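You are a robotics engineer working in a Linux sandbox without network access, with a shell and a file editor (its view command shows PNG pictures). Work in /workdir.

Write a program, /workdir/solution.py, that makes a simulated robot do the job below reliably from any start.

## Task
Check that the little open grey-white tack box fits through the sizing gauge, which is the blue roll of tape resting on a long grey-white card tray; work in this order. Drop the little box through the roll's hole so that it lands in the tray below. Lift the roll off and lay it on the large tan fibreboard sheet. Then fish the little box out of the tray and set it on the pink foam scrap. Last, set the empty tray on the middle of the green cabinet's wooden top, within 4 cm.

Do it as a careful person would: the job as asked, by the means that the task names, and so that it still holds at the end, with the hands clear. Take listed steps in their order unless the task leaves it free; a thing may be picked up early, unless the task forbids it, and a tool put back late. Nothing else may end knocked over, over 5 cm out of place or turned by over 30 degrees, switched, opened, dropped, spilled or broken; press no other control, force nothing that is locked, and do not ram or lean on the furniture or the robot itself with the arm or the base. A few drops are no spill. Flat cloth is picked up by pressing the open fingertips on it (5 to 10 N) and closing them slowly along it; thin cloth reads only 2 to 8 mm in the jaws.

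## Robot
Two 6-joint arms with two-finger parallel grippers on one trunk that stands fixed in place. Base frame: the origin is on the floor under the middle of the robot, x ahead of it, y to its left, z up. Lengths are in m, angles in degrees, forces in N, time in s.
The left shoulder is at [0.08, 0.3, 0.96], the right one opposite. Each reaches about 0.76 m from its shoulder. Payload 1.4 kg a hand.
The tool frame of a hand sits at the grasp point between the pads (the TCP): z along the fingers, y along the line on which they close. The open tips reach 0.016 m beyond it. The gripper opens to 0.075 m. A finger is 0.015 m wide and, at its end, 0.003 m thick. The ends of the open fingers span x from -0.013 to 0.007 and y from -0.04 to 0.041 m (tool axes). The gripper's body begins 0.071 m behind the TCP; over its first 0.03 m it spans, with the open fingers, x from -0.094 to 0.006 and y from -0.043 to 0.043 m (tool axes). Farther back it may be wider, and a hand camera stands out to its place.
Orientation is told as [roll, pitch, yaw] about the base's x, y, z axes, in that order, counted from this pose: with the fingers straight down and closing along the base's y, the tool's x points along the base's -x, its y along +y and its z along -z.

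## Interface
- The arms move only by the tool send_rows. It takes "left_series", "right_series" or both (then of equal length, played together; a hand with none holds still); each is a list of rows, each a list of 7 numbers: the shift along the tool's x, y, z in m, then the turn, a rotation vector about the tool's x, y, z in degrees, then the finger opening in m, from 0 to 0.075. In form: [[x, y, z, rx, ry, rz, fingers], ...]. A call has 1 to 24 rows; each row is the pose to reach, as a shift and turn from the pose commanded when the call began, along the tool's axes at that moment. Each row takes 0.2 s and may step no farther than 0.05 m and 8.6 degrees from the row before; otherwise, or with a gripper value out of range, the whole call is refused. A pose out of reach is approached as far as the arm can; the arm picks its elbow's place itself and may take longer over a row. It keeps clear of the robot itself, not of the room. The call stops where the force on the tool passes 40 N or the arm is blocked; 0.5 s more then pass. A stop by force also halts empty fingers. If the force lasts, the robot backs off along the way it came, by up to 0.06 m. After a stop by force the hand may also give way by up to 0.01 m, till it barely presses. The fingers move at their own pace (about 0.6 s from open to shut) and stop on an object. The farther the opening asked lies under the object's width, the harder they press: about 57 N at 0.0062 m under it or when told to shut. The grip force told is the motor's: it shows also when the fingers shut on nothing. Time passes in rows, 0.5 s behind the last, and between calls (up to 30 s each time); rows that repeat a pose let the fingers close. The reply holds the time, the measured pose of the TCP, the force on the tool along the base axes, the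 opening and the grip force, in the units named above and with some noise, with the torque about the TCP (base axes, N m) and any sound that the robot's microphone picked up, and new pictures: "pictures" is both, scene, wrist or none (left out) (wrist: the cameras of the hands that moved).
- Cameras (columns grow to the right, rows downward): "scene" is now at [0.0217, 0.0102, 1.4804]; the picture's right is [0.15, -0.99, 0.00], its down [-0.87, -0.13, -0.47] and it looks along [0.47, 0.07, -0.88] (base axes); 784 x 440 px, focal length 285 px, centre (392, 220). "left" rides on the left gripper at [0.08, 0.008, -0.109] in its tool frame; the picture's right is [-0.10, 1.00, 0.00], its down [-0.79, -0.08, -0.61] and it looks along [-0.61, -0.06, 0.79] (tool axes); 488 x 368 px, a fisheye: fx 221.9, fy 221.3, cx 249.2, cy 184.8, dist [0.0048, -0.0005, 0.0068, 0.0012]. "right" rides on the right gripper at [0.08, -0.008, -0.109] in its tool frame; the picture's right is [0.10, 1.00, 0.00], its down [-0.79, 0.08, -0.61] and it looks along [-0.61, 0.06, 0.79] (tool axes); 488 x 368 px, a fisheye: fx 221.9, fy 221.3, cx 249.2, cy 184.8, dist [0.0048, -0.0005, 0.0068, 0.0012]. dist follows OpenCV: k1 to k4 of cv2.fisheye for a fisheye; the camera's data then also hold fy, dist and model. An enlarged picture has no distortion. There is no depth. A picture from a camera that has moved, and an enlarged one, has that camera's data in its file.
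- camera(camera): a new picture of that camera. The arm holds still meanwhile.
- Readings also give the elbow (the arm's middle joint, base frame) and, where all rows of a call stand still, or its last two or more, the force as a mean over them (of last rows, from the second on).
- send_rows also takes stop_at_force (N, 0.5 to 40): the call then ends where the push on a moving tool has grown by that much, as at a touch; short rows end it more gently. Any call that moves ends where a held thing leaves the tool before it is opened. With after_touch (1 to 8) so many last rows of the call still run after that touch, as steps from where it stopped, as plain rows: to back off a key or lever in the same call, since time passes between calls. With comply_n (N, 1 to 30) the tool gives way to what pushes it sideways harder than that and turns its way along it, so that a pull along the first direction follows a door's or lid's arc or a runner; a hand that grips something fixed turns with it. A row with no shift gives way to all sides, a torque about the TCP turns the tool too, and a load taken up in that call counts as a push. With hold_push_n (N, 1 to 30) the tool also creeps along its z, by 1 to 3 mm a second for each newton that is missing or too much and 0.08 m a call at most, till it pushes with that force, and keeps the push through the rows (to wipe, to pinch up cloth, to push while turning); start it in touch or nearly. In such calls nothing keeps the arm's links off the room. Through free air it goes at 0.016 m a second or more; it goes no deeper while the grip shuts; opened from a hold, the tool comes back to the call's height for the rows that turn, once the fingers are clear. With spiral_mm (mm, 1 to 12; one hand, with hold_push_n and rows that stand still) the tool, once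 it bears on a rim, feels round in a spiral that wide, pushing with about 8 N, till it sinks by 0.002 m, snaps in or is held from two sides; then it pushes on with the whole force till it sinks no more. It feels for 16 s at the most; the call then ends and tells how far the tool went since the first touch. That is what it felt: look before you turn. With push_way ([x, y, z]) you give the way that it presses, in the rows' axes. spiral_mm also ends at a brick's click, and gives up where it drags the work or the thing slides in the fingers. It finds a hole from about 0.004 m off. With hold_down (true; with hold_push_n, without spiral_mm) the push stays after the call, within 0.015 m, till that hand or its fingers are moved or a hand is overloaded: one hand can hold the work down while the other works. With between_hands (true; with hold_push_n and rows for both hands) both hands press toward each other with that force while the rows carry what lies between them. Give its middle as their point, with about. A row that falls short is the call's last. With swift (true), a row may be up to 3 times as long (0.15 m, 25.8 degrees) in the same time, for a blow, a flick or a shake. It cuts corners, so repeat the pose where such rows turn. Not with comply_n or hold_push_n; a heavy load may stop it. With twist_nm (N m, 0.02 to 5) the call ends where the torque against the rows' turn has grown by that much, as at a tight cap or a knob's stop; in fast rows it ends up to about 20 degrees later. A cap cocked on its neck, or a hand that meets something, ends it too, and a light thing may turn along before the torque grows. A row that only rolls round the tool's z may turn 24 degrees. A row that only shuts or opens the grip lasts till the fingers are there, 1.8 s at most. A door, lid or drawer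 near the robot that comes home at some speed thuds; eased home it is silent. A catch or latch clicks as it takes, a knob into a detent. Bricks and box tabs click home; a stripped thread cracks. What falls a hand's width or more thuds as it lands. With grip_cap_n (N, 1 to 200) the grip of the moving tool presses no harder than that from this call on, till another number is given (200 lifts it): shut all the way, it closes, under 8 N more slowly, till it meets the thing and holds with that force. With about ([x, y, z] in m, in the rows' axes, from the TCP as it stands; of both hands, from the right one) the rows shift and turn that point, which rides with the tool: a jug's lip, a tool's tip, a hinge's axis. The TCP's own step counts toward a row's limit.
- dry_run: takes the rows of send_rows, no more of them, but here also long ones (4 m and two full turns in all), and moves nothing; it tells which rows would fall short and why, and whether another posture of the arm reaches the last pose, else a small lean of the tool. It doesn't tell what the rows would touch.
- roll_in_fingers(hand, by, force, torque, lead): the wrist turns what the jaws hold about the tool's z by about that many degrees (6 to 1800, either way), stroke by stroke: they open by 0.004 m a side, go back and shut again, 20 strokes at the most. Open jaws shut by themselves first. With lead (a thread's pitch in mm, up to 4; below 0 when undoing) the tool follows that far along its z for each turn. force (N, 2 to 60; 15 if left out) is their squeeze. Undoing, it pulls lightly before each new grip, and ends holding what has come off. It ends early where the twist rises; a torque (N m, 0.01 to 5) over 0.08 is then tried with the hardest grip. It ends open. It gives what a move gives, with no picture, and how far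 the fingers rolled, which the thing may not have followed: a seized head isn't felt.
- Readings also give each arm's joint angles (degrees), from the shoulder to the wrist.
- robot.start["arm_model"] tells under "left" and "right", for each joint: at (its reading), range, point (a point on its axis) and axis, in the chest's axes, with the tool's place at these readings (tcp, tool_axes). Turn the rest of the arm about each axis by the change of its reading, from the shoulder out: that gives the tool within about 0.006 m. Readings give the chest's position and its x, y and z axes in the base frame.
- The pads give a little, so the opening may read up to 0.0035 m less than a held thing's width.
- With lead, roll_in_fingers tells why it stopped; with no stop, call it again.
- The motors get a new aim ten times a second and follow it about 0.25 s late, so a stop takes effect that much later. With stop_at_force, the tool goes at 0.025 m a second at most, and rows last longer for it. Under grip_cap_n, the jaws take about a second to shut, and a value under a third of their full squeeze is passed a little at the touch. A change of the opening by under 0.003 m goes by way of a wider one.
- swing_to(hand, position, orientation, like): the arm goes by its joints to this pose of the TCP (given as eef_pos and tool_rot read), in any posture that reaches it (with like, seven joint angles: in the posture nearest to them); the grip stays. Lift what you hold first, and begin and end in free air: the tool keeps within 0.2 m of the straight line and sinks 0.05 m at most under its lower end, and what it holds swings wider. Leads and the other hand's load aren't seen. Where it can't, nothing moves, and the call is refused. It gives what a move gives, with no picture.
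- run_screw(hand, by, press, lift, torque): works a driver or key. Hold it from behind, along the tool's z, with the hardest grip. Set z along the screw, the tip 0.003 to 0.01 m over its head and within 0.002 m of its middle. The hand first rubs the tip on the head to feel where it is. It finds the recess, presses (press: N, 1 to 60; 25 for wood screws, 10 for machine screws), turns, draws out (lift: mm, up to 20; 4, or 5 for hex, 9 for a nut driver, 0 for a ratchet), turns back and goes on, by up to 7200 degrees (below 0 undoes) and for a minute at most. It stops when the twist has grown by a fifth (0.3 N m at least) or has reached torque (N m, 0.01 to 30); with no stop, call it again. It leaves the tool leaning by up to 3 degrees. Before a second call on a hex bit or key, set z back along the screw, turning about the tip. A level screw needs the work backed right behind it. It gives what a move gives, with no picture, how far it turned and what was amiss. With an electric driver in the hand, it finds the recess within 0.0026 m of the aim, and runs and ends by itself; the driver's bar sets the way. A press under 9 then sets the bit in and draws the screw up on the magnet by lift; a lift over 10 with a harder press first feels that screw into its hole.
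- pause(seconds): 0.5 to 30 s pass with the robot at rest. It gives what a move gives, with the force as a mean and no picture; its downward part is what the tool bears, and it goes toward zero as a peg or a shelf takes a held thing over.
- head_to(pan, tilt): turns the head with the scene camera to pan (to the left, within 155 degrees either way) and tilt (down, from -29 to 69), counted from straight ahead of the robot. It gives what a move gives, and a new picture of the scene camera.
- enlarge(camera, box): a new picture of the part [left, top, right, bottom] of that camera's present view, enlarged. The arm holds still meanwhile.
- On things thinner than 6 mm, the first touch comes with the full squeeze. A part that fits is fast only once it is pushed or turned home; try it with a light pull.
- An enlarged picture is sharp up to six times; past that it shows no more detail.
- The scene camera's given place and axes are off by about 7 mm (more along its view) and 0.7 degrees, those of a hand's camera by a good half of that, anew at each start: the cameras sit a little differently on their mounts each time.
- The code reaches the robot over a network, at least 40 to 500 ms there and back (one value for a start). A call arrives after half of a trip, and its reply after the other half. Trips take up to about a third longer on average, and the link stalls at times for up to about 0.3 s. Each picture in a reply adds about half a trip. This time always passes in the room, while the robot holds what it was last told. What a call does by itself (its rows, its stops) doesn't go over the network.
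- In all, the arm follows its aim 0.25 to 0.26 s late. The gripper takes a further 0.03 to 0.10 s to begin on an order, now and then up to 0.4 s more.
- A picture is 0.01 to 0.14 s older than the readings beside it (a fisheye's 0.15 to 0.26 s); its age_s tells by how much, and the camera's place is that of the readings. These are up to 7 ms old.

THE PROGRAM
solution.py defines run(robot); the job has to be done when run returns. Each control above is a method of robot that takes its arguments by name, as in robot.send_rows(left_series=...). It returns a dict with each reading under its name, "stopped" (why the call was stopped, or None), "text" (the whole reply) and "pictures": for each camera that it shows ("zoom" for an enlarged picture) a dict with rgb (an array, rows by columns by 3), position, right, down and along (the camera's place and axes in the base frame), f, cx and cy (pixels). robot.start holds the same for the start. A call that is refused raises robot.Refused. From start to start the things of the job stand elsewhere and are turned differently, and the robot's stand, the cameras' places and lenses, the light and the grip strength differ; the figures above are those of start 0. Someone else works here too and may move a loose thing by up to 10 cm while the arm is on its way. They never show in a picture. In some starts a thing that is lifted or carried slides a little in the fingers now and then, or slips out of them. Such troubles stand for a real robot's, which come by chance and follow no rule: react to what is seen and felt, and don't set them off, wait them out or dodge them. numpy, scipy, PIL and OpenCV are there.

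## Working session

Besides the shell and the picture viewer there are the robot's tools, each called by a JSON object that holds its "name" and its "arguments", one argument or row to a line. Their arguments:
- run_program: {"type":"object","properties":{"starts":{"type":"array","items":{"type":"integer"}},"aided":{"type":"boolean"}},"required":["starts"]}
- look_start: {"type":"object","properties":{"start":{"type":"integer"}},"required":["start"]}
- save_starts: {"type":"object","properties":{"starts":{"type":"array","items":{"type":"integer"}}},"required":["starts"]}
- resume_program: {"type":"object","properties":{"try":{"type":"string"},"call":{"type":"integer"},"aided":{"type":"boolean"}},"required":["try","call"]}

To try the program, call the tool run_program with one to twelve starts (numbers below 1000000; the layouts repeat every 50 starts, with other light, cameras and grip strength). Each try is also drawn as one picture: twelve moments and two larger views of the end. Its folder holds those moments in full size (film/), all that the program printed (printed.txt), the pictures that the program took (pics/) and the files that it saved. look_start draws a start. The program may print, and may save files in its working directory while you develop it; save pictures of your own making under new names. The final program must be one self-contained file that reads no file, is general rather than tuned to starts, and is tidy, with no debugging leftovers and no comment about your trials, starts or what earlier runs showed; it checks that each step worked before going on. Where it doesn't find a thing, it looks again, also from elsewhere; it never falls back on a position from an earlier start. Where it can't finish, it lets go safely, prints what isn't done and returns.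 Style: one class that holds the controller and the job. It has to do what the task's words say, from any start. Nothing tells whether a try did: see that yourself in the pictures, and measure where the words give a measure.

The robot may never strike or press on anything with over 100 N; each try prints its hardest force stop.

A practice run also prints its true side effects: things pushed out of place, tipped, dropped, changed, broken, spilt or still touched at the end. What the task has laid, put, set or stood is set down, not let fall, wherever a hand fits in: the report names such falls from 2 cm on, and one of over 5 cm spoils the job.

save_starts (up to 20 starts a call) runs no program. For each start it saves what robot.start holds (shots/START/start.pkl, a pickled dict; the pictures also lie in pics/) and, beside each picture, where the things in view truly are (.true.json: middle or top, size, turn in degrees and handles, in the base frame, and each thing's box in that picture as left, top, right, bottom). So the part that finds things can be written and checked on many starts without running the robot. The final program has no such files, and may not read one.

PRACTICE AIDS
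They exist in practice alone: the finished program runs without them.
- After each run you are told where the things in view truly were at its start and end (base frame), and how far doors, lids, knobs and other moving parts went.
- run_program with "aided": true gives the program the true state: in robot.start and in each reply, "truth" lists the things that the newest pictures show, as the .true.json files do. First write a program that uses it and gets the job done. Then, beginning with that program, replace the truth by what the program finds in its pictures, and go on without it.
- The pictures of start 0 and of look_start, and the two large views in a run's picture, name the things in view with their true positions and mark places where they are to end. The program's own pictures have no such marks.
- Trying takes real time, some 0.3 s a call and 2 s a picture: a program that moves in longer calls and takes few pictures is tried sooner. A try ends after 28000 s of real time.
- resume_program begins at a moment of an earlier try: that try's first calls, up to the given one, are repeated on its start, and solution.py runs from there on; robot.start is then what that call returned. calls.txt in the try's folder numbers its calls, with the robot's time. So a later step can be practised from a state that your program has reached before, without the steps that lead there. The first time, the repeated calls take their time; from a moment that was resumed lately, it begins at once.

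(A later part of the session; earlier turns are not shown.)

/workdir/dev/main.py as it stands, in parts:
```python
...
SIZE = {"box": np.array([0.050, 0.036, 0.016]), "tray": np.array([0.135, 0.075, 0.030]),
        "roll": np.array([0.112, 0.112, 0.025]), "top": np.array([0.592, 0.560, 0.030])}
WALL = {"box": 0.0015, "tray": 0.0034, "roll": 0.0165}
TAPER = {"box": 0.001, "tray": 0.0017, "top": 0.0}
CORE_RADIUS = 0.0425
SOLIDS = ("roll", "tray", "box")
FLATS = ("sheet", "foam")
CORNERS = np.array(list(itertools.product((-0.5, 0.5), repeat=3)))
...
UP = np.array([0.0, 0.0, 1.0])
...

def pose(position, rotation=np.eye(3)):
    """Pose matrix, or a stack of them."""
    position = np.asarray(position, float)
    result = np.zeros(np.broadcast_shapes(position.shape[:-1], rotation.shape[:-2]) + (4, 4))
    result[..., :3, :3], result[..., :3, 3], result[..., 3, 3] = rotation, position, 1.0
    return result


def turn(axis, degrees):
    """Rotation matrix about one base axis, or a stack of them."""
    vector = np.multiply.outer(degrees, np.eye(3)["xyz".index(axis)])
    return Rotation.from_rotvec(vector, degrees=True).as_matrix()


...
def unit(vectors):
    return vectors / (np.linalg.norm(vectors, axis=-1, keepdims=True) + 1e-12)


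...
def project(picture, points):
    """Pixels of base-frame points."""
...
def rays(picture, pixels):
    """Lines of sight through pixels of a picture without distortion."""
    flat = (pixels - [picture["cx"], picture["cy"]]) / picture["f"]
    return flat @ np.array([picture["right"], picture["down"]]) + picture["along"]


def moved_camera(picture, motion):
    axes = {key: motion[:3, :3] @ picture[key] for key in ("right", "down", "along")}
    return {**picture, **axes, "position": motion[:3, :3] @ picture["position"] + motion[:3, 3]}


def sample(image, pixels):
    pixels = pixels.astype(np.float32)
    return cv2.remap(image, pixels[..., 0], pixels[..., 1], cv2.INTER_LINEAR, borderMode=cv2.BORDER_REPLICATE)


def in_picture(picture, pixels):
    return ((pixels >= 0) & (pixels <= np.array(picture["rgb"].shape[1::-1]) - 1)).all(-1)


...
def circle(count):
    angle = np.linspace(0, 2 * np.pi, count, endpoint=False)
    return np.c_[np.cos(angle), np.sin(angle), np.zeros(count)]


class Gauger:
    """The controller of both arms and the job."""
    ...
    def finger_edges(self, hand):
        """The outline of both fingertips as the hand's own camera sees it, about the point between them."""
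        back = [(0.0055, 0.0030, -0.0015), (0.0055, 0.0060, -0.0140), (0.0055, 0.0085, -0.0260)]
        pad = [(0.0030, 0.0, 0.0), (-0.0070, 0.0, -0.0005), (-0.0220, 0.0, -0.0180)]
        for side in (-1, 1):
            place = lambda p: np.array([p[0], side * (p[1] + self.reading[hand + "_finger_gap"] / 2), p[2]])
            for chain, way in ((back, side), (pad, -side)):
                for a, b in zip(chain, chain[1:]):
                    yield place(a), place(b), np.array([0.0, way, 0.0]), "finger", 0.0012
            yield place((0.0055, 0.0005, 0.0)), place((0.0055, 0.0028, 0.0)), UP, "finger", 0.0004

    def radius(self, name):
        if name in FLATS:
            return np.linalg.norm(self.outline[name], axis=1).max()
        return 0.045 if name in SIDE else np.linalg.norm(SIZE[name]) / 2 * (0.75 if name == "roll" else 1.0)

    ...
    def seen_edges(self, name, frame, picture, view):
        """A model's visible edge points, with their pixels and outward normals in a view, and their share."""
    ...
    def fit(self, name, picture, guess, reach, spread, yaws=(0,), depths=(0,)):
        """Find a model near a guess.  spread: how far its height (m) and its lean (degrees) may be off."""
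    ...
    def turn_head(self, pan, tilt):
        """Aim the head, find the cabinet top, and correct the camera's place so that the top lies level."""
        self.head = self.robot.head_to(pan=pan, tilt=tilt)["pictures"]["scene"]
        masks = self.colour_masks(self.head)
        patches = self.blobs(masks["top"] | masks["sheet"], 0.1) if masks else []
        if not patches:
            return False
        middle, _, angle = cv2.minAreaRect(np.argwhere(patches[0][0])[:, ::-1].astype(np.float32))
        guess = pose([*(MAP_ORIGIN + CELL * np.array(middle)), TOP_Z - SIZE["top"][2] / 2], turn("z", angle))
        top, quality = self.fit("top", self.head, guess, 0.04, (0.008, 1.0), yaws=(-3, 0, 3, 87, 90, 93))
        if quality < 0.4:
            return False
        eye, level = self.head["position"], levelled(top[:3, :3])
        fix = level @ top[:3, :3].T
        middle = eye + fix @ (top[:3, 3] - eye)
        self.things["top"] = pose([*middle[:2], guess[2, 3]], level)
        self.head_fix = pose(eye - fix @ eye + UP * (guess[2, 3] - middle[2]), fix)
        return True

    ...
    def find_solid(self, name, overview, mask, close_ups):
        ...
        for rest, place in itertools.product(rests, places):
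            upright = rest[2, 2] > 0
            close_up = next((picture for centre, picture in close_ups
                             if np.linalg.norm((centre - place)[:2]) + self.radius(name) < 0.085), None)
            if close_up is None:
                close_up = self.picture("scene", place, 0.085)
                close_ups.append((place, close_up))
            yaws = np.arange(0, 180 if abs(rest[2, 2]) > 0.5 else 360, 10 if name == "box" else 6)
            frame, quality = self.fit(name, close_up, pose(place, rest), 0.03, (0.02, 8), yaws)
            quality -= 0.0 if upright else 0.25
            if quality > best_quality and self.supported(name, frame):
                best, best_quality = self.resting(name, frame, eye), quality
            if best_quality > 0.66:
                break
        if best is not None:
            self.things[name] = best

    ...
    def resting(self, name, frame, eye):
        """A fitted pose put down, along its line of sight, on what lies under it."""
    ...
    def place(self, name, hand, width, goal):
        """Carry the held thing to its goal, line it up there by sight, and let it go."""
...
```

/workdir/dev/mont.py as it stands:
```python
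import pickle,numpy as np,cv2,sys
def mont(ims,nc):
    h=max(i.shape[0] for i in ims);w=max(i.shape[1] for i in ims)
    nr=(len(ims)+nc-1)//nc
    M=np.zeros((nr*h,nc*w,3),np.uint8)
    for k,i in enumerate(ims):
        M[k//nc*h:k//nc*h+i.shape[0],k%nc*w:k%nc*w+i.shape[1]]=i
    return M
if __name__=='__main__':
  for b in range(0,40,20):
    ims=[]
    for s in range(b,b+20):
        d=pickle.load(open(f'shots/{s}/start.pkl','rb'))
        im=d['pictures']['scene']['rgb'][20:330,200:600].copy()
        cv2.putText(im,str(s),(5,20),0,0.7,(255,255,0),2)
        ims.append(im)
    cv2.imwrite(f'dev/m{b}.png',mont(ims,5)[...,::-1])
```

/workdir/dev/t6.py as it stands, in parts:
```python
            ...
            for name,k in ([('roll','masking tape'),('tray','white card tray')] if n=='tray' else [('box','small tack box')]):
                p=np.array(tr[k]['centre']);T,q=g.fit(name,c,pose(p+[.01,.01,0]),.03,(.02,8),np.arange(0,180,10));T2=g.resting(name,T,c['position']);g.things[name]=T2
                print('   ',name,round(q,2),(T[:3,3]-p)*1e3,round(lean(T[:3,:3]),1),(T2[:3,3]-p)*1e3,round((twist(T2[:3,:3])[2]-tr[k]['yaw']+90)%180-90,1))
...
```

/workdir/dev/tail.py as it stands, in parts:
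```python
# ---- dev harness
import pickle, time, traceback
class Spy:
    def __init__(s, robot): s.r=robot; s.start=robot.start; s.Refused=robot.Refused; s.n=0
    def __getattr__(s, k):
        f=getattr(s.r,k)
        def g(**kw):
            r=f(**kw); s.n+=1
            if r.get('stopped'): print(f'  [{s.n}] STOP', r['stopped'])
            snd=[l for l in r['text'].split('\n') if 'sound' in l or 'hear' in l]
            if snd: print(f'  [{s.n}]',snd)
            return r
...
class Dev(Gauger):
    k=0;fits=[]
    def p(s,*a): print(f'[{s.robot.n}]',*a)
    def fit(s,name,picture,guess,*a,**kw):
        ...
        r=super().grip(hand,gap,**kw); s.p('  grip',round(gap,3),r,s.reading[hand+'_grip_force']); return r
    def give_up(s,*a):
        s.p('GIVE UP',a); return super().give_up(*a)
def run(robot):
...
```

```bash
cd /workdir/dev; python - <<'EOF'
import re
s=open('main.py').read()
s=s.replace('"top": np.array([0.592, 0.560, 0.030])}','"top": np.array([0.601, 0.580, 0.041])}')
s=s.replace('0.04, (0.008, 1.0), yaws=(-3, 0, 3, 87, 90, 93))','0.04, (0.008, 0.5), yaws=(-3, 0, 3, 87, 90, 93))')
s=s.replace('''        self.things["top"] = pose([*middle[:2], guess[2, 3]], level)
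        self.head_fix = pose(eye - fix @ eye + UP * (guess[2, 3] - middle[2]), fix)
''','''        shift = self.head["along"] * (guess[2, 3] - middle[2]) / self.head["along"][2]
        self.things["top"] = pose(middle + shift, level)
        self.head_fix = pose(eye - fix @ eye + shift, fix)
''')
s=s.replace('0.03, (0.02, 8), yaws)','0.03, UNREST[name], yaws)')
s=s.replace('CORE_RADIUS = 0.0425\n','CORE_RADIUS = 0.0425\nUNREST = {"box": (0.012, 8.0), "tray": (0.003, 0.7), "roll": (0.02, 4.0)}\n')
open('main.py','w').write(s)
s=open('t6.py').read()
s=s.replace('.03,(.02,8),','.03,UNREST[name],')
open('t6.py','w').write(s)
EOF
python t6.py
```

```text
_start11 True [640.1  74.7 849.5] [  0.    0.  134.5] fix [-0.1 -0.3 -0. ] [-2.4  0.   3.1]
    roll 0.77 [-2.3 -1.4  1.3] 1.8 [-1.6 -1.4  0.5] -45.0
    tray 0.37 [ 5.1 -0.7 -0. ] 0.1 [ 5.1 -0.7  0. ] -5.4
    box 0.94 [-6.2  0.   4.9] 1.7 [-3.4 -0.4  0. ] -1.4
   tips left 0.85 [ 1.3 -2.7  0.7] [ 0.1  0.1 -0.1]
   tips left 0.83 [ 1.3 -2.4 -0.8] [0.  0.1 0. ]
   tips right 0.6 [ 0.9 -2.4 -1.3] [-0.2 -0.  -0. ]
   tips right 0.83 [ 0.9 -2.5 -3.8] [-0.1  0.1 -0. ]
6_start2 True [606.9 -18.2 849.5] [  0.    0.  135.6] fix [ 0.1  0.1 -0. ] [ 5.2  0.  -6.6]
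    roll 0.72 [ 1.6  9.7 -1.1] 1.5 [0.4 9.8 0.5] -45.0
    tray 0.48 [ 1.8  6.8 -0.4] 0.1 [1.6 6.8 0. ] -2.8
    box 0.93 [-2.8  8.5  4.7] 1.7 [-0.6  8.   0. ] 1.2
   tips left 0.79 [ 3.6 -0.3 -3.9] [ 0.1 -0.  -0. ]
   tips left 0.72 [ 3.8 -0.3 -6.9] [0.1 0.1 0. ]
   tips right 0.8 [-3.1  3.   4.4] [-0.1 -0.   0. ]
   tips right 0.79 [-2.7  2.5  1.7] [-0.1  0.1 -0. ]
_start21 True [ 758.5 -190.5  849.5] [-0.   0.  90.6] fix [-0.2  0.2  0. ] [ 1.5  0.  -1.9]
    roll 0.8 [ 1.4  5.9 -1.1] 1.0 [-0.3  6.3  0.5] -0.0
    tray 0.45 [13.4 -0.2 -0.5] 0.1 [12.9 -0.1  0. ] -3.7
    box 0.9 [-3.6  5.3  2.3] 0.7 [-1.8  5.3  0. ] 0.6
   tips left 0.77 [-1.1  2.2 -0. ] [ 0.1  0.1 -0. ]
   tips left 0.83 [-1.2  2.   0.1] [ 0.1  0.1 -0. ]
   tips right 0.58 [-2.6  1.   3.6] [0.  0.  0.1]
   tips right 0.8 [-2.5  0.7  4.1] [-0.   0.1 -0. ]
_start29 True [592.6 158.2 849.5] [   0.     0.  -179.5] fix [0.1 0.  0. ] [-5.3 -0.   6.8]
    roll 0.74 [-8.4 -0.2  0.9] 1.5 [-8.  -0.2  0.5] -90.0
    tray 0.66 [-2.9 -0.1  0.8] 0.0 [-2.2 -0.1  0. ] 0.4
    box 0.91 [-7.8 -1.4  0.6] 2.4 [-7.4 -1.5  0. ] -0.2
   tips left 0.64 [-1.2  0.7 -5.3] [ 0.   0.1 -0. ]
   tips left 0.73 [-0.5  1.  -6.6] [ 0.1  0.1 -0.1]
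   tips right 0.67 [-6.2 -1.3  2.2] [-0.1  0.1  0. ]
   tips right 0.79 [-6.8 -1.3  2.7] [-0.1  0.1  0. ]
_start34 True [597.7  43.7 849.5] [  0.   -0.  135.3] fix [ 0.4 -0.3  0. ] [-0.6 -0.   0.8]
    roll 0.73 [-7.7  1.1  0.2] 1.9 [-8.   1.2  0.5] -45.0
    tray 0.48 [-7.3 -0.7 -0.5] 0.1 [-7.7 -0.7  0. ] -1.8
    box 0.9 [-10.    2.    2.8] 1.4 [-8.3  1.4  0. ] -0.9
   tips left 0.62 [-2.   5.4 -0.5] [0.  0.1 0.1]
   tips left 0.7 [-1.5  5.6 -1.6] [ 0.1  0.1 -0. ]
   tips right 0.81 [ 3.3 -3.7 -3.2] [-0.1  0.  -0. ]
   tips right 0.79 [ 2.9 -3.5 -4.6] [-0.1  0.1  0. ]
[0.3, 0.3, 0.2, 0.2, 0.1, 0.0, 0.0, -0.0, -0.1, -0.2, -0.3, -0.3, -0.3, -0.3, -0.3, -0.4, -0.4, -0.4, -0.3, -0.3, 0.2, 0.2, 0.2, 0.2, 0.2, 0.2, 0.1, -0.0, -0.1, -0.1, -0.1, -0.1, -0.1, -0.1, -0.1, -0.1, -0.1, -0.1, -0.1, -0.0, -0.1, -0.1, -0.1, -0.1, -0.2, -0.2, -0.3, 0.6, 0.8, 0.9, 0.9, 0.8]
```

```bash
cd /workdir/dev; cat > show.py <<'EOF'
from main import *
import pickle,sys
from mont import mont
def overlay(g,name,T,c,size=440,guess=None,zoom=1.5):
    r=g.radius(name);centre=T[:3,3]
    d=np.linalg.norm(centre-c['position']);along=unit(centre-c['position']);right=unit(np.cross(c['down'],along))
    v=dict(position=c['position'],right=right,down=np.cross(along,right),along=along,f=size/2/(zoom*r)*d,cx=size/2,cy=size/2)
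    grid=np.dstack(np.meshgrid(np.arange(size),np.arange(size)))
    px=project(c,c['position']+rays(v,grid));im=sample(c['rgb'],px)*in_picture(c,px)[...,None]
    im=np.ascontiguousarray(im[:,:,::-1]).astype(np.uint8)
    for F,col in ((guess,(0,255,255)),(T,(0,0,255))):
        if F is None: continue
        try: P,p,nm,K,sh=g.seen_edges(name,F,c,v)
        except Exception as e: continue
        for q in p: cv2.circle(im,(int(q[0]*4),int(q[1]*4)),5 if col[1]==0 else 3,col,-1,cv2.LINE_AA,2)
    return im
class R: pass
def blank():
    r=R();r.start=pickle.load(open('/workdir/shots/0/start.pkl','rb'));return Gauger(r)
if __name__=='__main__':
    # show.py rundir [n_from n_to] [names]
    F=pickle.load(open(sys.argv[1]+'/fits.pkl','rb'));a,b=(int(sys.argv[2]),int(sys.argv[3])) if len(sys.argv)>3 else (0,1e9)
    names=sys.argv[4].split(',') if len(sys.argv)>4 else None
    g=blank();ims=[]
    for i,f in enumerate(F):
        if a<=f['n']<=b and (names is None or f['name'] in names) and f['name']!='top':
            g.things=f['things'];g.outline=f['outline']
            im=overlay(g,f['name'],f['T'],f['picture'],360,f['guess'] if 'tool' in f['picture'] else None,1.8)
            cv2.putText(im,f"#{i} [{f['n']}] {f['name']} q{f['q']:.2f}",(4,16),0,.55,(0,255,0),2);ims.append(im)
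    print(len(ims));cv2.imwrite('/workdir/dev/a.png',mont(ims[:20],4 if len(ims)<=12 else 5))
EOF
cat mont.py; cat > t9.py <<'EOF'
from show import *
import glob
ims=[]
for f in sorted(glob.glob('../runs/006*/log.pkl')):
    L=pickle.load(open(f,'rb'));r=R();r.start=L[0][1];g=Gauger(r)
    for n,x in L:
        if n=='head':
            r.head_to=lambda **k:x;ok=g.turn_head(0,52);tr={t['name']:t for t in x['truth']}
        if n=='tray':
            c=moved_camera(x['pictures']['zoom'],g.head_fix)
            for name,k in [('roll','masking tape'),('tray','white card tray')]:
                p=np.array(tr[k]['centre']);T,q=g.fit(name,c,pose(p+[.01,.01,0]),.03,UNREST[name],np.arange(0,180,6));g.things[name]=g.resting(name,T,c['position'])
            ims.append(overlay(g,'tray',T,c,500,zoom=1.2));print(q)
cv2.imwrite('a.png',mont(ims,3))
EOF
python t9.py
```

```text
import pickle,numpy as np,cv2,sys
def mont(ims,nc):
    h=max(i.shape[0] for i in ims);w=max(i.shape[1] for i in ims)
    nr=(len(ims)+nc-1)//nc
    M=np.zeros((nr*h,nc*w,3),np.uint8)
    for k,i in enumerate(ims):
        M[k//nc*h:k//nc*h+i.shape[0],k%nc*w:k%nc*w+i.shape[1]]=i
    return M
if __name__=='__main__':
  for b in range(0,40,20):
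    ims=[]
    for s in range(b,b+20):
        d=pickle.load(open(f'shots/{s}/start.pkl','rb'))
        im=d['pictures']['scene']['rgb'][20:330,200:600].copy()
        cv2.putText(im,str(s),(5,20),0,0.7,(255,255,0),2)
        ims.append(im)
    cv2.imwrite(f'dev/m{b}.png',mont(ims,5)[...,::-1])
0.4393131
0.4683113
0.49777588
0.6666667
0.4757668
```

View /workdir/dev/a.png

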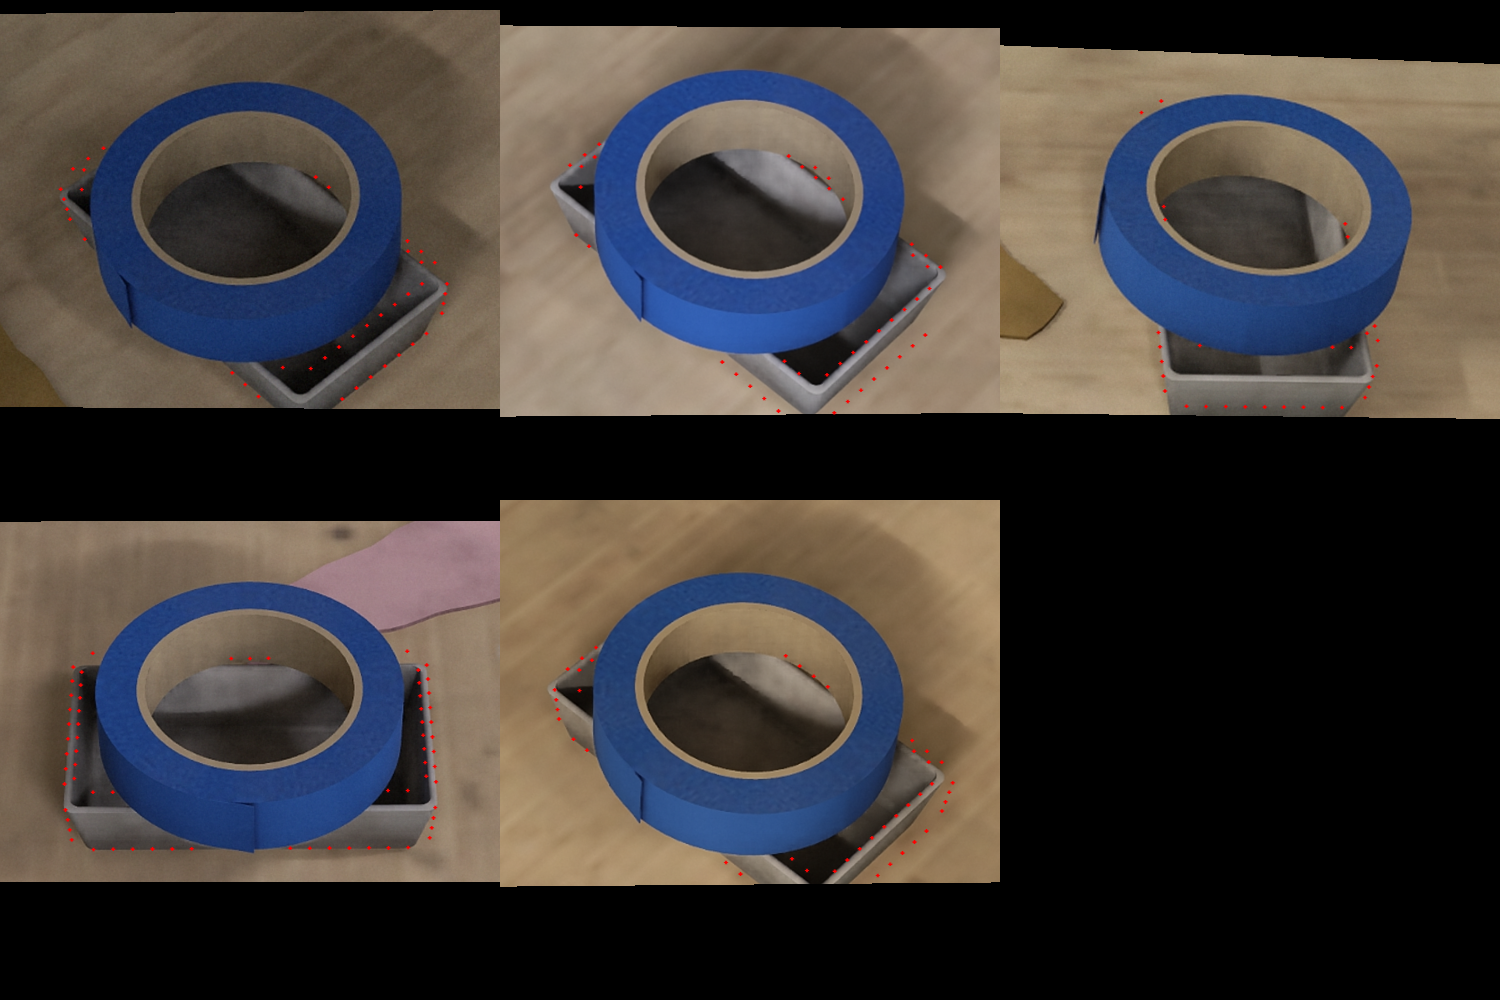

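```bash
cd /workdir/dev; cat > t9.py <<'EOF'
from show import *
import glob
ims=[]
for f in sorted(glob.glob('../runs/006*/log.pkl')):
    L=pickle.load(open(f,'rb'));r=R();r.start=L[0][1];g=Gauger(r)
    for n,x in L:
        if n=='head':
            r.head_to=lambda **k:x;ok=g.turn_head(0,52);tr={t['name']:t for t in x['truth']}
        if n=='tray':
            c=moved_camera(x['pictures']['zoom'],g.head_fix)
            p=np.array(tr['masking tape']['centre']);T,q=g.fit('roll',c,pose(p+[.01,.01,0]),.03,(.001,.3));g.things['roll']=T
            t=tr['white card tray'];print(t,tr['masking tape'])
            F=pose(np.array(t['centre'])+T[:3,3]-p,turn('z',t['yaw']))
            ims.append(overlay(g,'tray',F,c,800,zoom=1.05)[100:700])
cv2.imwrite('a.png',mont(ims[1:],2))
EOF
python t9.py
```

```text
{'name': 'white card tray', 'centre': [0.515, 0.05, 0.885], 'size': [0.135, 0.075, 0.03], 'yaw': -135.0, 'tilt': 0, 'foot_top_z': [0.87, 0.9]} {'name': 'masking tape', 'centre': [0.515, 0.05, 0.912], 'size': [0.112, 0.112, 0.025], 'yaw': -135.0, 'tilt': 0, 'foot_top_z': [0.9, 0.925]}
{'name': 'white card tray', 'centre': [0.482, -0.058, 0.885], 'size': [0.135, 0.075, 0.03], 'yaw': -135.0, 'tilt': 0, 'foot_top_z': [0.87, 0.9]} {'name': 'masking tape', 'centre': [0.482, -0.058, 0.912], 'size': [0.112, 0.112, 0.025], 'yaw': -135.0, 'tilt': 0, 'foot_top_z': [0.9, 0.925]}
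{'name': 'white card tray', 'centre': [0.65, -0.151, 0.885], 'size': [0.135, 0.075, 0.03], 'yaw': -180.0, 'tilt': 0, 'foot_top_z': [0.87, 0.9]} {'name': 'masking tape', 'centre': [0.65, -0.151, 0.912], 'size': [0.112, 0.112, 0.025], 'yaw': 180.0, 'tilt': 0, 'foot_top_z': [0.9, 0.925]}
{'name': 'white card tray', 'centre': [0.6, 0.007, 0.885], 'size': [0.135, 0.075, 0.03], 'yaw': -90.0, 'tilt': 0, 'foot_top_z': [0.87, 0.9]} {'name': 'masking tape', 'centre': [0.6, 0.007, 0.912], 'size': [0.112, 0.112, 0.025], 'yaw': -90.0, 'tilt': 0, 'foot_top_z': [0.9, 0.925]}
{'name': 'white card tray', 'centre': [0.499, -0.066, 0.885], 'size': [0.135, 0.075, 0.03], 'yaw': -135.0, 'tilt': 0, 'foot_top_z': [0.87, 0.9]} {'name': 'masking tape', 'centre': [0.499, -0.066, 0.912], 'size': [0.112, 0.112, 0.025], 'yaw': -135.0, 'tilt': 0, 'foot_top_z': [0.9, 0.925]}
```

View /workdir/dev/a.png

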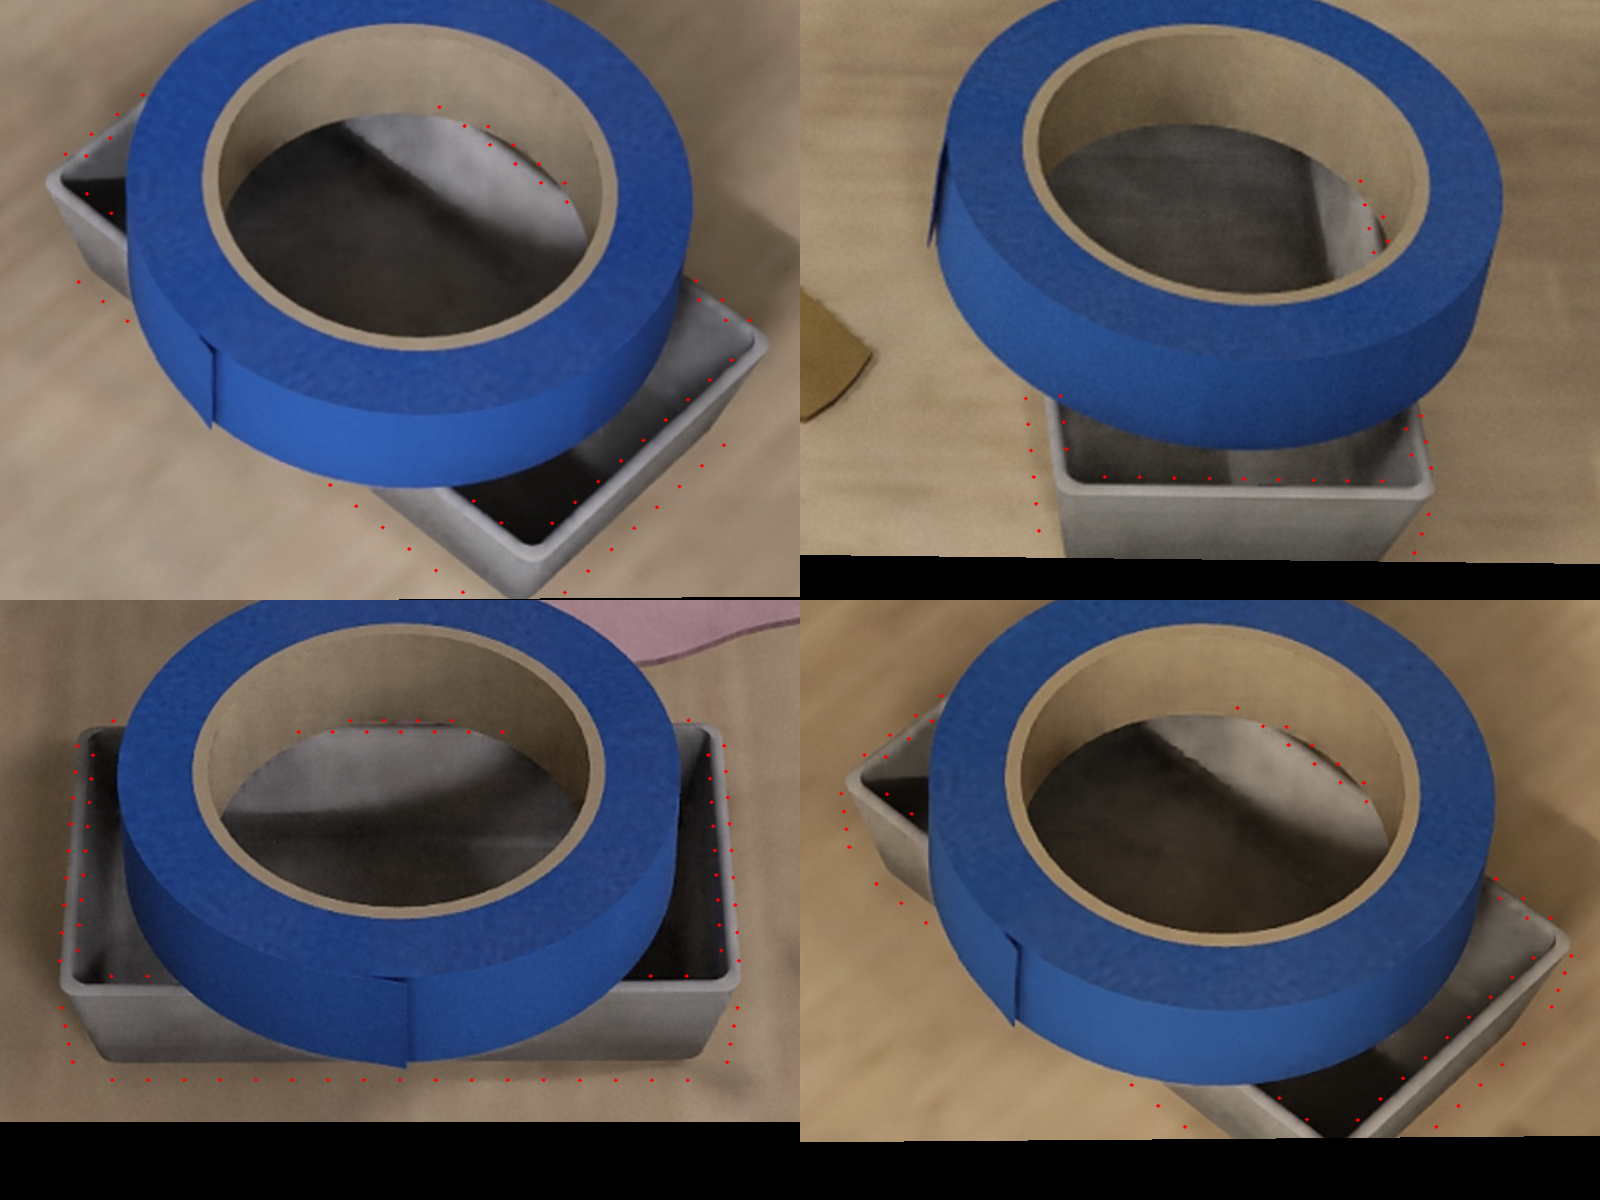

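```bash
cd /workdir/dev; python - <<'EOF'
s=open('main.py').read()
s=s.replace('WALL = {"box": 0.0015, "tray": 0.0034, "roll": 0.0165}','WALL = {"box": 0.0015, "tray": 0.0026, "roll": 0.0165}')
s=s.replace('"tray": 0.0017, "top"','"tray": 0.0068, "top"')
s=s.replace('back = [(0.0055, 0.0030, -0.0015), (0.0055, 0.0060, -0.0140), (0.0055, 0.0085, -0.0260)]','back = [(0.0062, 0.0034, -0.0015), (0.0062, 0.0060, -0.0140), (0.0062, 0.0082, -0.0260)]')
s=s.replace('pad = [(0.0030, 0.0, 0.0), (-0.0070, 0.0, -0.0005), (-0.0220, 0.0, -0.0180)]','pad = [(0.0030, -0.0001, 0.0), (-0.0070, 0.0, -0.0005), (-0.0220, 0.0002, -0.0180)]')
s=s.replace('place((0.0055, 0.0005, 0.0)), place((0.0055, 0.0028, 0.0))','place((0.0065, 0.0005, 0.0)), place((0.0065, 0.0028, 0.0))')
open('main.py','w').write(s)
EOF
python t6.py; cat > mk <<'EOF'
#!/bin/bash
cd /workdir; cat dev/main.py dev/tail.py > solution.py
EOF
chmod +x mk; ./mk
```

```text
_start11 True [640.1  74.7 849.5] [  0.    0.  134.5] fix [-0.1 -0.3 -0. ] [-2.4  0.   3.1]
    roll 0.77 [-2.3 -1.4  1.3] 1.8 [-1.6 -1.4  0.5] -45.0
    tray 0.58 [ 3.9 -6.7  0. ] 0.1 [ 3.9 -6.7  0. ] 1.5
    box 0.94 [-6.2  0.   4.9] 1.7 [-3.4 -0.4  0. ] -1.4
   tips left 0.86 [ 2.1 -2.7  0.6] [ 0.1  0.  -0.1]
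   tips left 0.86 [ 2.1 -2.4 -0.5] [-0.1  0.1  0. ]
   tips right 0.61 [ 1.7 -2.5 -1.4] [-0.1 -0.1 -0. ]
   tips right 0.83 [ 1.7 -2.5 -3.5] [-0.1  0.1 -0. ]
6_start2 True [606.9 -18.2 849.5] [  0.    0.  135.6] fix [ 0.1  0.1 -0. ] [ 5.2  0.  -6.6]
    roll 0.72 [ 1.6  9.7 -1.1] 1.5 [0.4 9.8 0.5] -45.0
    tray 0.81 [ 0.8  9.7 -1.4] 0.2 [-0.2  9.8  0. ] 0.4
    box 0.93 [-2.8  8.5  4.7] 1.7 [-0.6  8.   0. ] 1.2
   tips left 0.79 [ 4.4 -0.3 -4.2] [ 0.1 -0.1 -0.1]
   tips left 0.77 [ 4.6 -0.2 -6.7] [0.2 0.  0. ]
   tips right 0.83 [-2.3  3.   4.2] [-0.1 -0.1  0.1]
   tips right 0.86 [-1.9  2.5  2.1] [-0.1  0.  -0. ]
_start21 True [ 758.5 -190.5  849.5] [-0.   0.  90.6] fix [-0.2  0.2  0. ] [ 1.5  0.  -1.9]
    roll 0.8 [ 1.4  5.9 -1.1] 1.0 [-0.3  6.3  0.5] -0.0
    tray 0.77 [-0.2  8.3 -0.4] 0.1 [-0.6  8.4  0. ] 2.0
    box 0.9 [-3.6  5.3  2.3] 0.7 [-1.8  5.3  0. ] 0.6
   tips left 0.86 [-0.   2.3 -0.1] [ 0.2 -0.   0.1]
   tips left 0.84 [-0.4  2.1  0.4] [ 0.2 -0.  -0. ]
   tips right 0.6 [-0.7  0.8  2.7] [0.1 0.1 0. ]
   tips right 0.86 [-1.7  0.7  4.4] [-0.1  0.1  0. ]
_start29 True [592.6 158.2 849.5] [   0.     0.  -179.5] fix [0.1 0.  0. ] [-5.3 -0.   6.8]
    roll 0.74 [-8.4 -0.2  0.9] 1.5 [-8.  -0.2  0.5] -90.0
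    tray 0.8 [-7.  -0.2 -0.9] 0.1 [-7.7 -0.2  0. ] 0.4
    box 0.91 [-7.8 -1.4  0.6] 2.4 [-7.4 -1.5  0. ] -0.2
   tips left 0.69 [-0.1  0.8 -5.3] [ 0.   0.1 -0. ]
   tips left 0.75 [ 0.3  1.  -6.6] [-0.   0.1 -0.1]
   tips right 0.79 [-4.9 -1.5  1.6] [-0.1  0.1 -0.1]
   tips right 0.87 [-6.  -1.3  3.1] [-0.1  0.1  0. ]
_start34 True [597.7  43.7 849.5] [  0.   -0.  135.3] fix [ 0.4 -0.3  0. ] [-0.6 -0.   0.8]
    roll 0.73 [-7.7  1.1  0.2] 1.9 [-8.   1.2  0.5] -45.0
    tray 0.8 [-7.5  1.  -1.4] 0.2 [-8.6  1.1  0. ] -0.0
    box 0.9 [-10.    2.    2.8] 1.4 [-8.3  1.4  0. ] -0.9
   tips left 0.76 [-0.8  5.4 -0.2] [0.1 0.1 0. ]
   tips left 0.72 [-0.8  5.6 -1.1] [-0.   0.1 -0. ]
   tips right 0.86 [ 4.2 -3.7 -3.5] [-0.1 -0.1  0. ]
   tips right 0.84 [ 3.7 -3.5 -4.3] [-0.2  0.  -0. ]
[0.1, 0.1, 0.1, 0.0, 0.0, 0.0, -0.0, -0.0, -0.1, -0.1, -0.1, -0.1, -0.1, -0.1, -0.1, -0.2, -0.2, -0.1, -0.0, 0.0, 0.1, 0.2, 0.2, 0.2, 0.2, 0.1, 0.0, -0.1, -0.2, -0.2, -0.2, -0.1, -0.1, -0.1, -0.1, -0.1, -0.1, -0.1, -0.0, -0.0, -0.0, -0.0, -0.0, -0.1, -0.1, -0.2, -0.2, 0.7, 0.9, 0.9, 0.9, 0.7]
```

{"name": "run_program", "arguments": {
  "starts": [0]
}}

```text
start 0: the program ran to its end; ended at 158 s after 112 calls; force stops 0; side effects: none; picture: runs/007_start0/film.png
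truly, at the start (base frame, m): small tack box middle [0.31, -0.107, 0.878], turned 105.0 degrees; white card tray middle [0.514, -0.09, 0.885], turned -135.0 degrees; masking tape middle [0.514, -0.09, 0.912], turned -135.0 degrees; tan fibreboard sheet middle [0.457, 0.122, 0.871], turned 62.0 degrees; pink foam offcut middle [0.625, -0.24, 0.871], turned -135.0 degrees; green cabinet worktop top [0.607, -0.03, 0.87], turned -45.0 degrees; top green cabinet drawer middle [0.56, -0.076, 0.744], slid to 0.0 (shut 0.0, open 0.445); second green cabinet drawer middle [0.56, -0.076, 0.609], slid to 0.0 (shut 0.0, open 0.445); packet of tacks middle [0.797, -0.09, 0.873], turned -135.0 degrees
truly, at the end (base frame, m): small tack box middle [0.622, -0.249, 0.88], turned 90.0 degrees; white card tray middle [0.609, -0.029, 0.885], turned -172.0 degrees; masking tape middle [0.46, 0.109, 0.884], turned -167.0 degrees; tan fibreboard sheet middle [0.457, 0.122, 0.871], turned 62.0 degrees; pink foam offcut middle [0.627, -0.242, 0.871], turned -135.0 degrees; green cabinet worktop top [0.607, -0.03, 0.87], turned -45.0 degrees; top green cabinet drawer middle [0.56, -0.076, 0.744], slid to 0.0 (shut 0.0, open 0.445)
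truly, parts that move: top green cabinet drawer slides from 0 (shut) to 445 (open) mm: 0 at the start, 0 to 0 on the way, 0 at the end; second green cabinet drawer slides from 0 (shut) to 445 (open) mm: 0 at the start, 0 to 0 on the way, 0 at the end; third green cabinet drawer slides from 0 (shut) to 445 (open) mm: 0 at the start, 0 to 0 on the way, 0 at the end
am(0.625 -0.244 0.872 y0 t0) roll(0.458 0.109 0.882 y0 t0) tray(0.513 -0.089 0.885 y46 t0) box(0.513 -0.091 0.881 y45 t0) 12s
[58] plan box foam ('right', '(0.507 -0.085 0.892 h-45 tilt30)', 0.075, 0.05, 'foam') 0.1s
[60]   look box True q0.93 [3.2 2.  1.8] [-0.  -0.9 -0.7]
[62]     appr True (0.507 -0.085 0.928 h-45 tilt30) miss [ 0.  -0.7 -8.7] calls 2 F [-0.3, 0.7, -2.5]
[63]   look box True q0.91 [ 0.1  1.  -0.2] [ 0.1 -0.1  0.1]
[65]     appr True (0.507 -0.085 0.922 h-45 tilt30) miss [-0.3 -1.1 -4.8] calls 2 F [4.7, 3.8, -0.1]
[66]     appr True (0.507 -0.085 0.892 h-45 tilt30) miss [-0.7 -0.5 -1.5] calls 1 F [-2.3, -1.8, -0.5]
[67]   grip 0.0 0.0486 21.5
[69]   inhand True q0.85 [-0.7 -1.4  0.8] [ 0.7 -0.6  0. ] gap 0.0484
[71]   inhand True q0.88 [ 0.8 -0.   0.8] [-0.3  0.1  0.2] gap 0.0484
[72]   look foam True q0.93 [0.7 8.4 1.3] [0.6 0.7 0.4]
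[75]     appr True (0.614 -0.244 0.902 h-0 tilt30) miss [-1.3 -2.1 -4.8] calls 3 F [-9.7, 0.0, -2.7]
[76]     appr True (0.614 -0.244 0.890 h-0 tilt30) miss [ 0.3 -1.4  2.7] calls 1 F [4.8, 1.4, 1.1]
[77]   grip 0.059 0.0595 0.0
[84] survey True top(0.606 -0.028 0.850 y136 t0) sheet(0.460 0.110 0.872 y0 t0) foam(0.625 -0.244 0.872 y0 t0) roll(0.458 0.109 0.882 y0 t0) tray(0.517 -0.094 0.885 y43 t0) box(0.625 -0.248 0.878 y90 t0) 14s
[84] plan tray top ('right', '(0.521 -0.141 0.898 h43 tilt34)', 0.03, 0.0026, 'top') 0.1s
[86]   look tray True q0.76 [-1.8 -8.2  2.1] [ 0.1  0.  -0. ]
[88]     appr True (0.521 -0.141 0.927 h43 tilt34) miss [ 1.6  0.6 -3.6] calls 2 F [1.6, -0.6, 1.4]
[89]   look tray True q0.70 [ 2. -3. -1.] [0.5 1.2 1.7]
[92]     appr True (0.521 -0.141 0.921 h43 tilt34) miss [ 0.8  0.4 -3.3] calls 3 F [-1.4, -0.9, -2.3]
[94]     appr True (0.521 -0.141 0.898 h43 tilt34) miss [0.5 0.6 0.4] calls 2 F [0.5, -0.2, 1.8]
[95]   grip 0.0 0.0024 26.9
[97]   inhand True q0.89 [-3.4 -2.5 -3.3] [ 8.6  0.8 -5.7] gap 0.0022
[99]   inhand True q0.85 [-0.5  0.1  0.1] [ 0.8 -0.2 -0.1] gap 0.0022
[103]     appr True (0.583 -0.064 0.921 h10 tilt34) miss [-0.1  0.  -5.6] calls 4 F [12.3, 6.8, 0.9]
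[104]     appr True (0.583 -0.064 0.909 h10 tilt34) miss [1.8 1.  2.5] calls 1 F [8.8, 5.5, 2.8]
[105]   grip 0.017 0.0163 0.0
[112] survey True top(0.606 -0.028 0.850 y136 t0) sheet(0.460 0.110 0.872 y0 t0) foam(0.625 -0.244 0.872 y0 t0) roll(0.458 0.109 0.882 y0 t0) tray(0.607 -0.027 0.885 y8 t0) box(0.625 -0.248 0.878 y90 t0) 14s
Done: the box passed the gauge, and roll, box and tray are in their places.
real 279s
```

```bash
cd /workdir; head -45 runs/007_start0/printed.txt | cut -c1-260
```

```text
[8] survey True top(0.606 -0.028 0.850 y136 t0) roll(0.514 -0.089 0.912 y-0 t0) tray(0.513 -0.089 0.885 y45 t0) box(0.309 -0.109 0.878 y106 t0) sheet(0.460 0.110 0.872 y0 t0) foam(0.625 -0.244 0.872 y0 t0) 21s
[8] plan box roll ('right', '(0.309 -0.108 0.890 h106 tilt26)', 0.066, 0.036, 'roll') 0.1s
[10]   mount right [-1.2  4.4  2.9]
[11]   look box True q0.89 [-0.7 -9.1 -1.2] [-0.5  3.1 -0.7]
[12]     appr True (0.309 -0.108 0.914 h106 tilt26) miss [ 1.6 -0.   3.1] calls 1 F [1.2, -0.7, 2.7]
[13]   look box True q0.88 [ 0.5 -1.2 -0.7] [-0.1 -0.1 -0.1]
[15]     appr True (0.309 -0.108 0.908 h106 tilt26) miss [0.8 0.4 0.4] calls 2 F [0.1, -0.1, 1.7]
[16]     appr True (0.309 -0.108 0.890 h106 tilt26) miss [ 1.3  1.1 -0.3] calls 1 F [-0.4, -0.3, 1.9]
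[17]   grip 0.0 0.0348 20.7
[19]   inhand True q0.74 [-0.2 -2.1  0.4] [-0.7 -0.4  0.4] gap 0.0348
[21]   inhand True q0.83 [ 0.1 -1.   0.6] [2.7 0.2 1.3] gap 0.0348
[22]   look roll True q0.74 [-0.9  3.2 -2.9] [ 1.5 -0.9 -0. ]
[24]     appr True (0.514 -0.089 0.957 h45 tilt26) miss [-2.2  1.2 -4.6] calls 2 F [4.0, 2.1, 1.2]
[25]   inhand True q0.88 [-0.1 -0.1 -0.1] [-0.3 -0.1 -0.2] gap 0.0348
[26]   look roll True q0.73 [0.2 0.6 0. ] [0.  0.1 0. ]
[27]     appr True (0.513 -0.089 0.954 h45 tilt26) miss [-1.  -0.4 -1.8] calls 1 F [-3.8, -0.8, -1.4]
[29]     appr True (0.513 -0.089 0.927 h45 tilt26) miss [-1.2 -1.2 -5.5] calls 2 F [-2.7, -1.1, -2.4]
[30]   grip 0.045 0.0449 0.0
[34] survey True top(0.606 -0.028 0.850 y136 t0) sheet(0.460 0.110 0.872 y0 t0) foam(0.625 -0.244 0.872 y0 t0) roll(0.514 -0.089 0.912 y-0 t0) tray(0.513 -0.089 0.885 y45 t0) box(0.513 -0.091 0.881 y45 t0) 8s
[34] plan roll sheet ('right', '(0.542 -0.128 0.923 h45 tilt30)', 0.046, 0.0165, 'sheet') 0.1s
[36]   look roll True q0.80 [ 0.9 -2.4 -0.9] [-0.1  0.6  0. ]
[37]     appr True (0.542 -0.128 0.953 h45 tilt30) miss [ 0.1 -1.2 -5.5] calls 1 F [11.7, 3.6, 2.6]
[38]   look roll True q0.80 [ 0.7  0.5 -0.3] [-0.2  0.3 -0. ]
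[40]     appr True (0.542 -0.128 0.947 h45 tilt30) miss [-1.  -0.5 -5. ] calls 2 F [-6.6, -2.3, -4.4]
[41]     appr True (0.542 -0.128 0.923 h45 tilt30) miss [-0.8  0.4 -2. ] calls 1 F [1.7, -0.5, 0.9]
[42]   grip 0.0 0.0187 37.2
[44]   inhand True q0.79 [ 2.3 -1.  -1.5] [-0.2 -0.2  0.1] gap 0.0187
[46]   inhand True q0.79 [-0.4 -0.4 -0.6] [-0.1 -0.   0.1] gap 0.0187
[47]   look sheet True q0.91 [-0.1 -2.3 -2.8] [-1.5 -0.2  1. ]
[50]     appr True (0.463 0.064 0.902 h10 tilt30) miss [-1.9 -2.3 -0.8] calls 3 F [-1.6, -0.9, -2.6]
[51]     appr True (0.463 0.064 0.890 h10 tilt30) miss [-1.4 -1.6  4. ] calls 1 F [3.7, 4.2, -0.3]
[52]   grip 0.03 0.0307 0.0
[58] survey True top(0.606 -0.028 0.850 y136 t0) sheet(0.460 0.110 0.872 y0 t0) foam(0.625 -0.244 0.872 y0 t0) roll(0.458 0.109 0.882 y0 t0) tray(0.513 -0.089 0.885 y46 t0) box(0.513 -0.091 0.881 y45 t0) 12s
[58] plan box foam ('right', '(0.507 -0.085 0.892 h-45 tilt30)', 0.075, 0.05, 'foam') 0.1s
[60]   look box True q0.93 [3.2 2.  1.8] [-0.  -0.9 -0.7]
[62]     appr True (0.507 -0.085 0.928 h-45 tilt30) miss [ 0.  -0.7 -8.7] calls 2 F [-0.3, 0.7, -2.5]
[63]   look box True q0.91 [ 0.1  1.  -0.2] [ 0.1 -0.1  0.1]
[65]     appr True (0.507 -0.085 0.922 h-45 tilt30) miss [-0.3 -1.1 -4.8] calls 2 F [4.7, 3.8, -0.1]
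[66]     appr True (0.507 -0.085 0.892 h-45 tilt30) miss [-0.7 -0.5 -1.5] calls 1 F [-2.3, -1.8, -0.5]
[67]   grip 0.0 0.0486 21.5
[69]   inhand True q0.85 [-0.7 -1.4  0.8] [ 0.7 -0.6  0. ] gap 0.0484
[71]   inhand True q0.88 [ 0.8 -0.   0.8] [-0.3  0.1  0.2] gap 0.0484
[72]   look foam True q0.93 [0.7 8.4 1.3] [0.6 0.7 0.4]
[75]     appr True (0.614 -0.244 0.902 h-0 tilt30) miss [-1.3 -2.1 -4.8] calls 3 F [-9.7, 0.0, -2.7]
[76]     appr True (0.614 -0.244 0.890 h-0 tilt30) miss [ 0.3 -1.4  2.7] calls 1 F [4.8, 1.4, 1.1]
```

View /workdir/runs/007_start0/film.png

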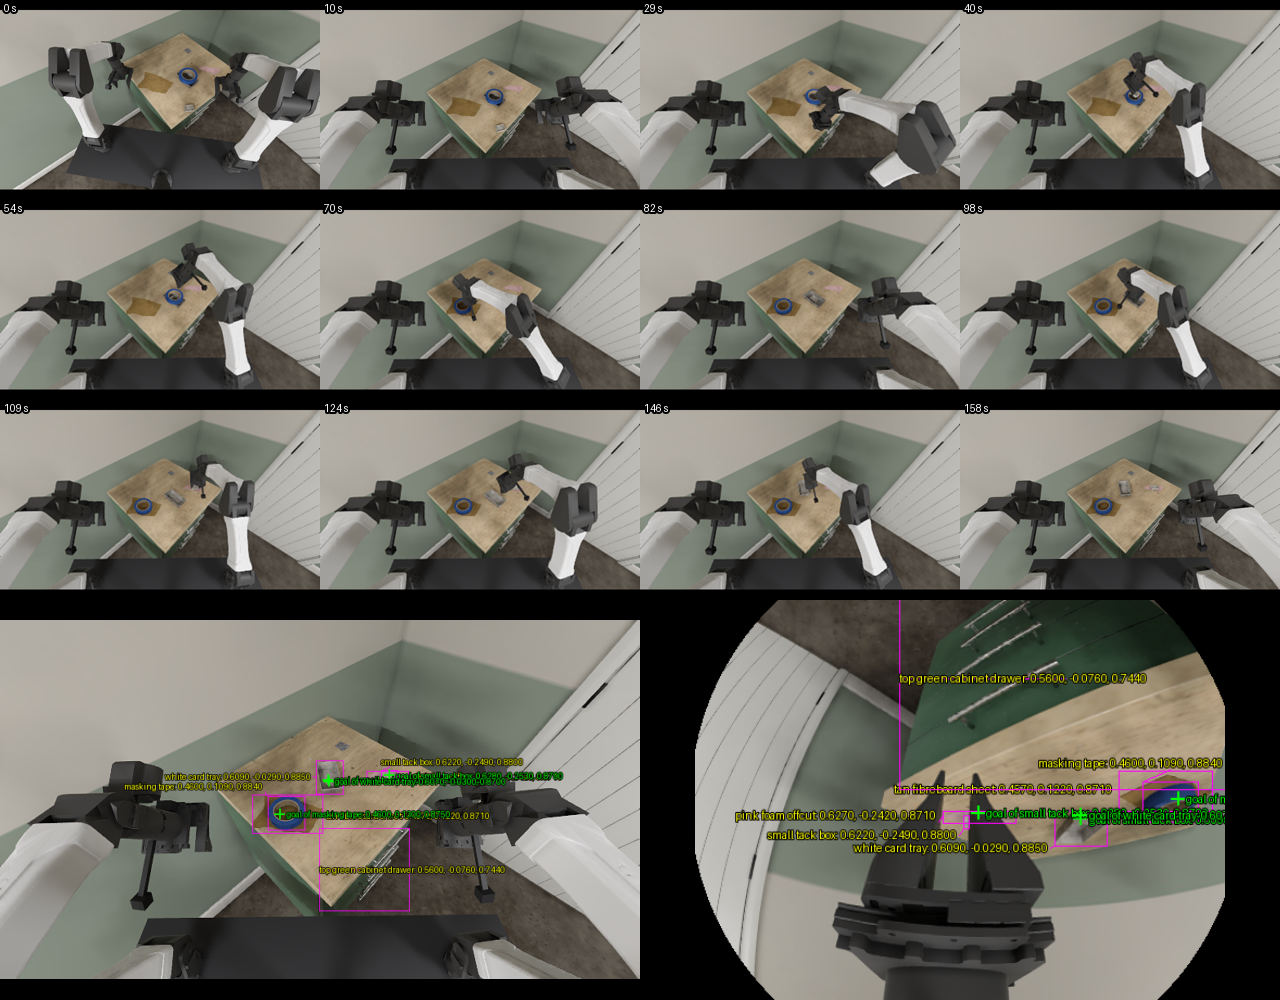

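```bash
cd /workdir/dev; python - <<'EOF'
s=open('tail.py').read()
s=s.replace("import pickle, time, traceback\n","import pickle, time, traceback\nLOG=open('log.txt','w',buffering=1)\ndef log(*a): print(*a,file=LOG)\n")
s=s.replace("print(f'  [{s.n}] STOP'","log(f'  [{s.n}] STOP'").replace("print(f'  [{s.n}]',snd)","log(f'  [{s.n}]',snd)").replace("def p(s,*a): print(","def p(s,*a): log(")
s=s.replace("    def give_up(s,*a):\n        s.p('GIVE UP',a);","    def give_up(s,*a):\n        s.p('GIVE UP',a);print('GIVE UP',s.robot.n,a);")
open('tail.py','w').write(s)
EOF
./mk; du -sh ../runs/007_start0; df -h /workdir | tail -1; python show.py ../runs/007_start0 9 120
```

```text
45M	../runs/007_start0
/dev/vda        252G  1.7G   80G   3% /
39
```

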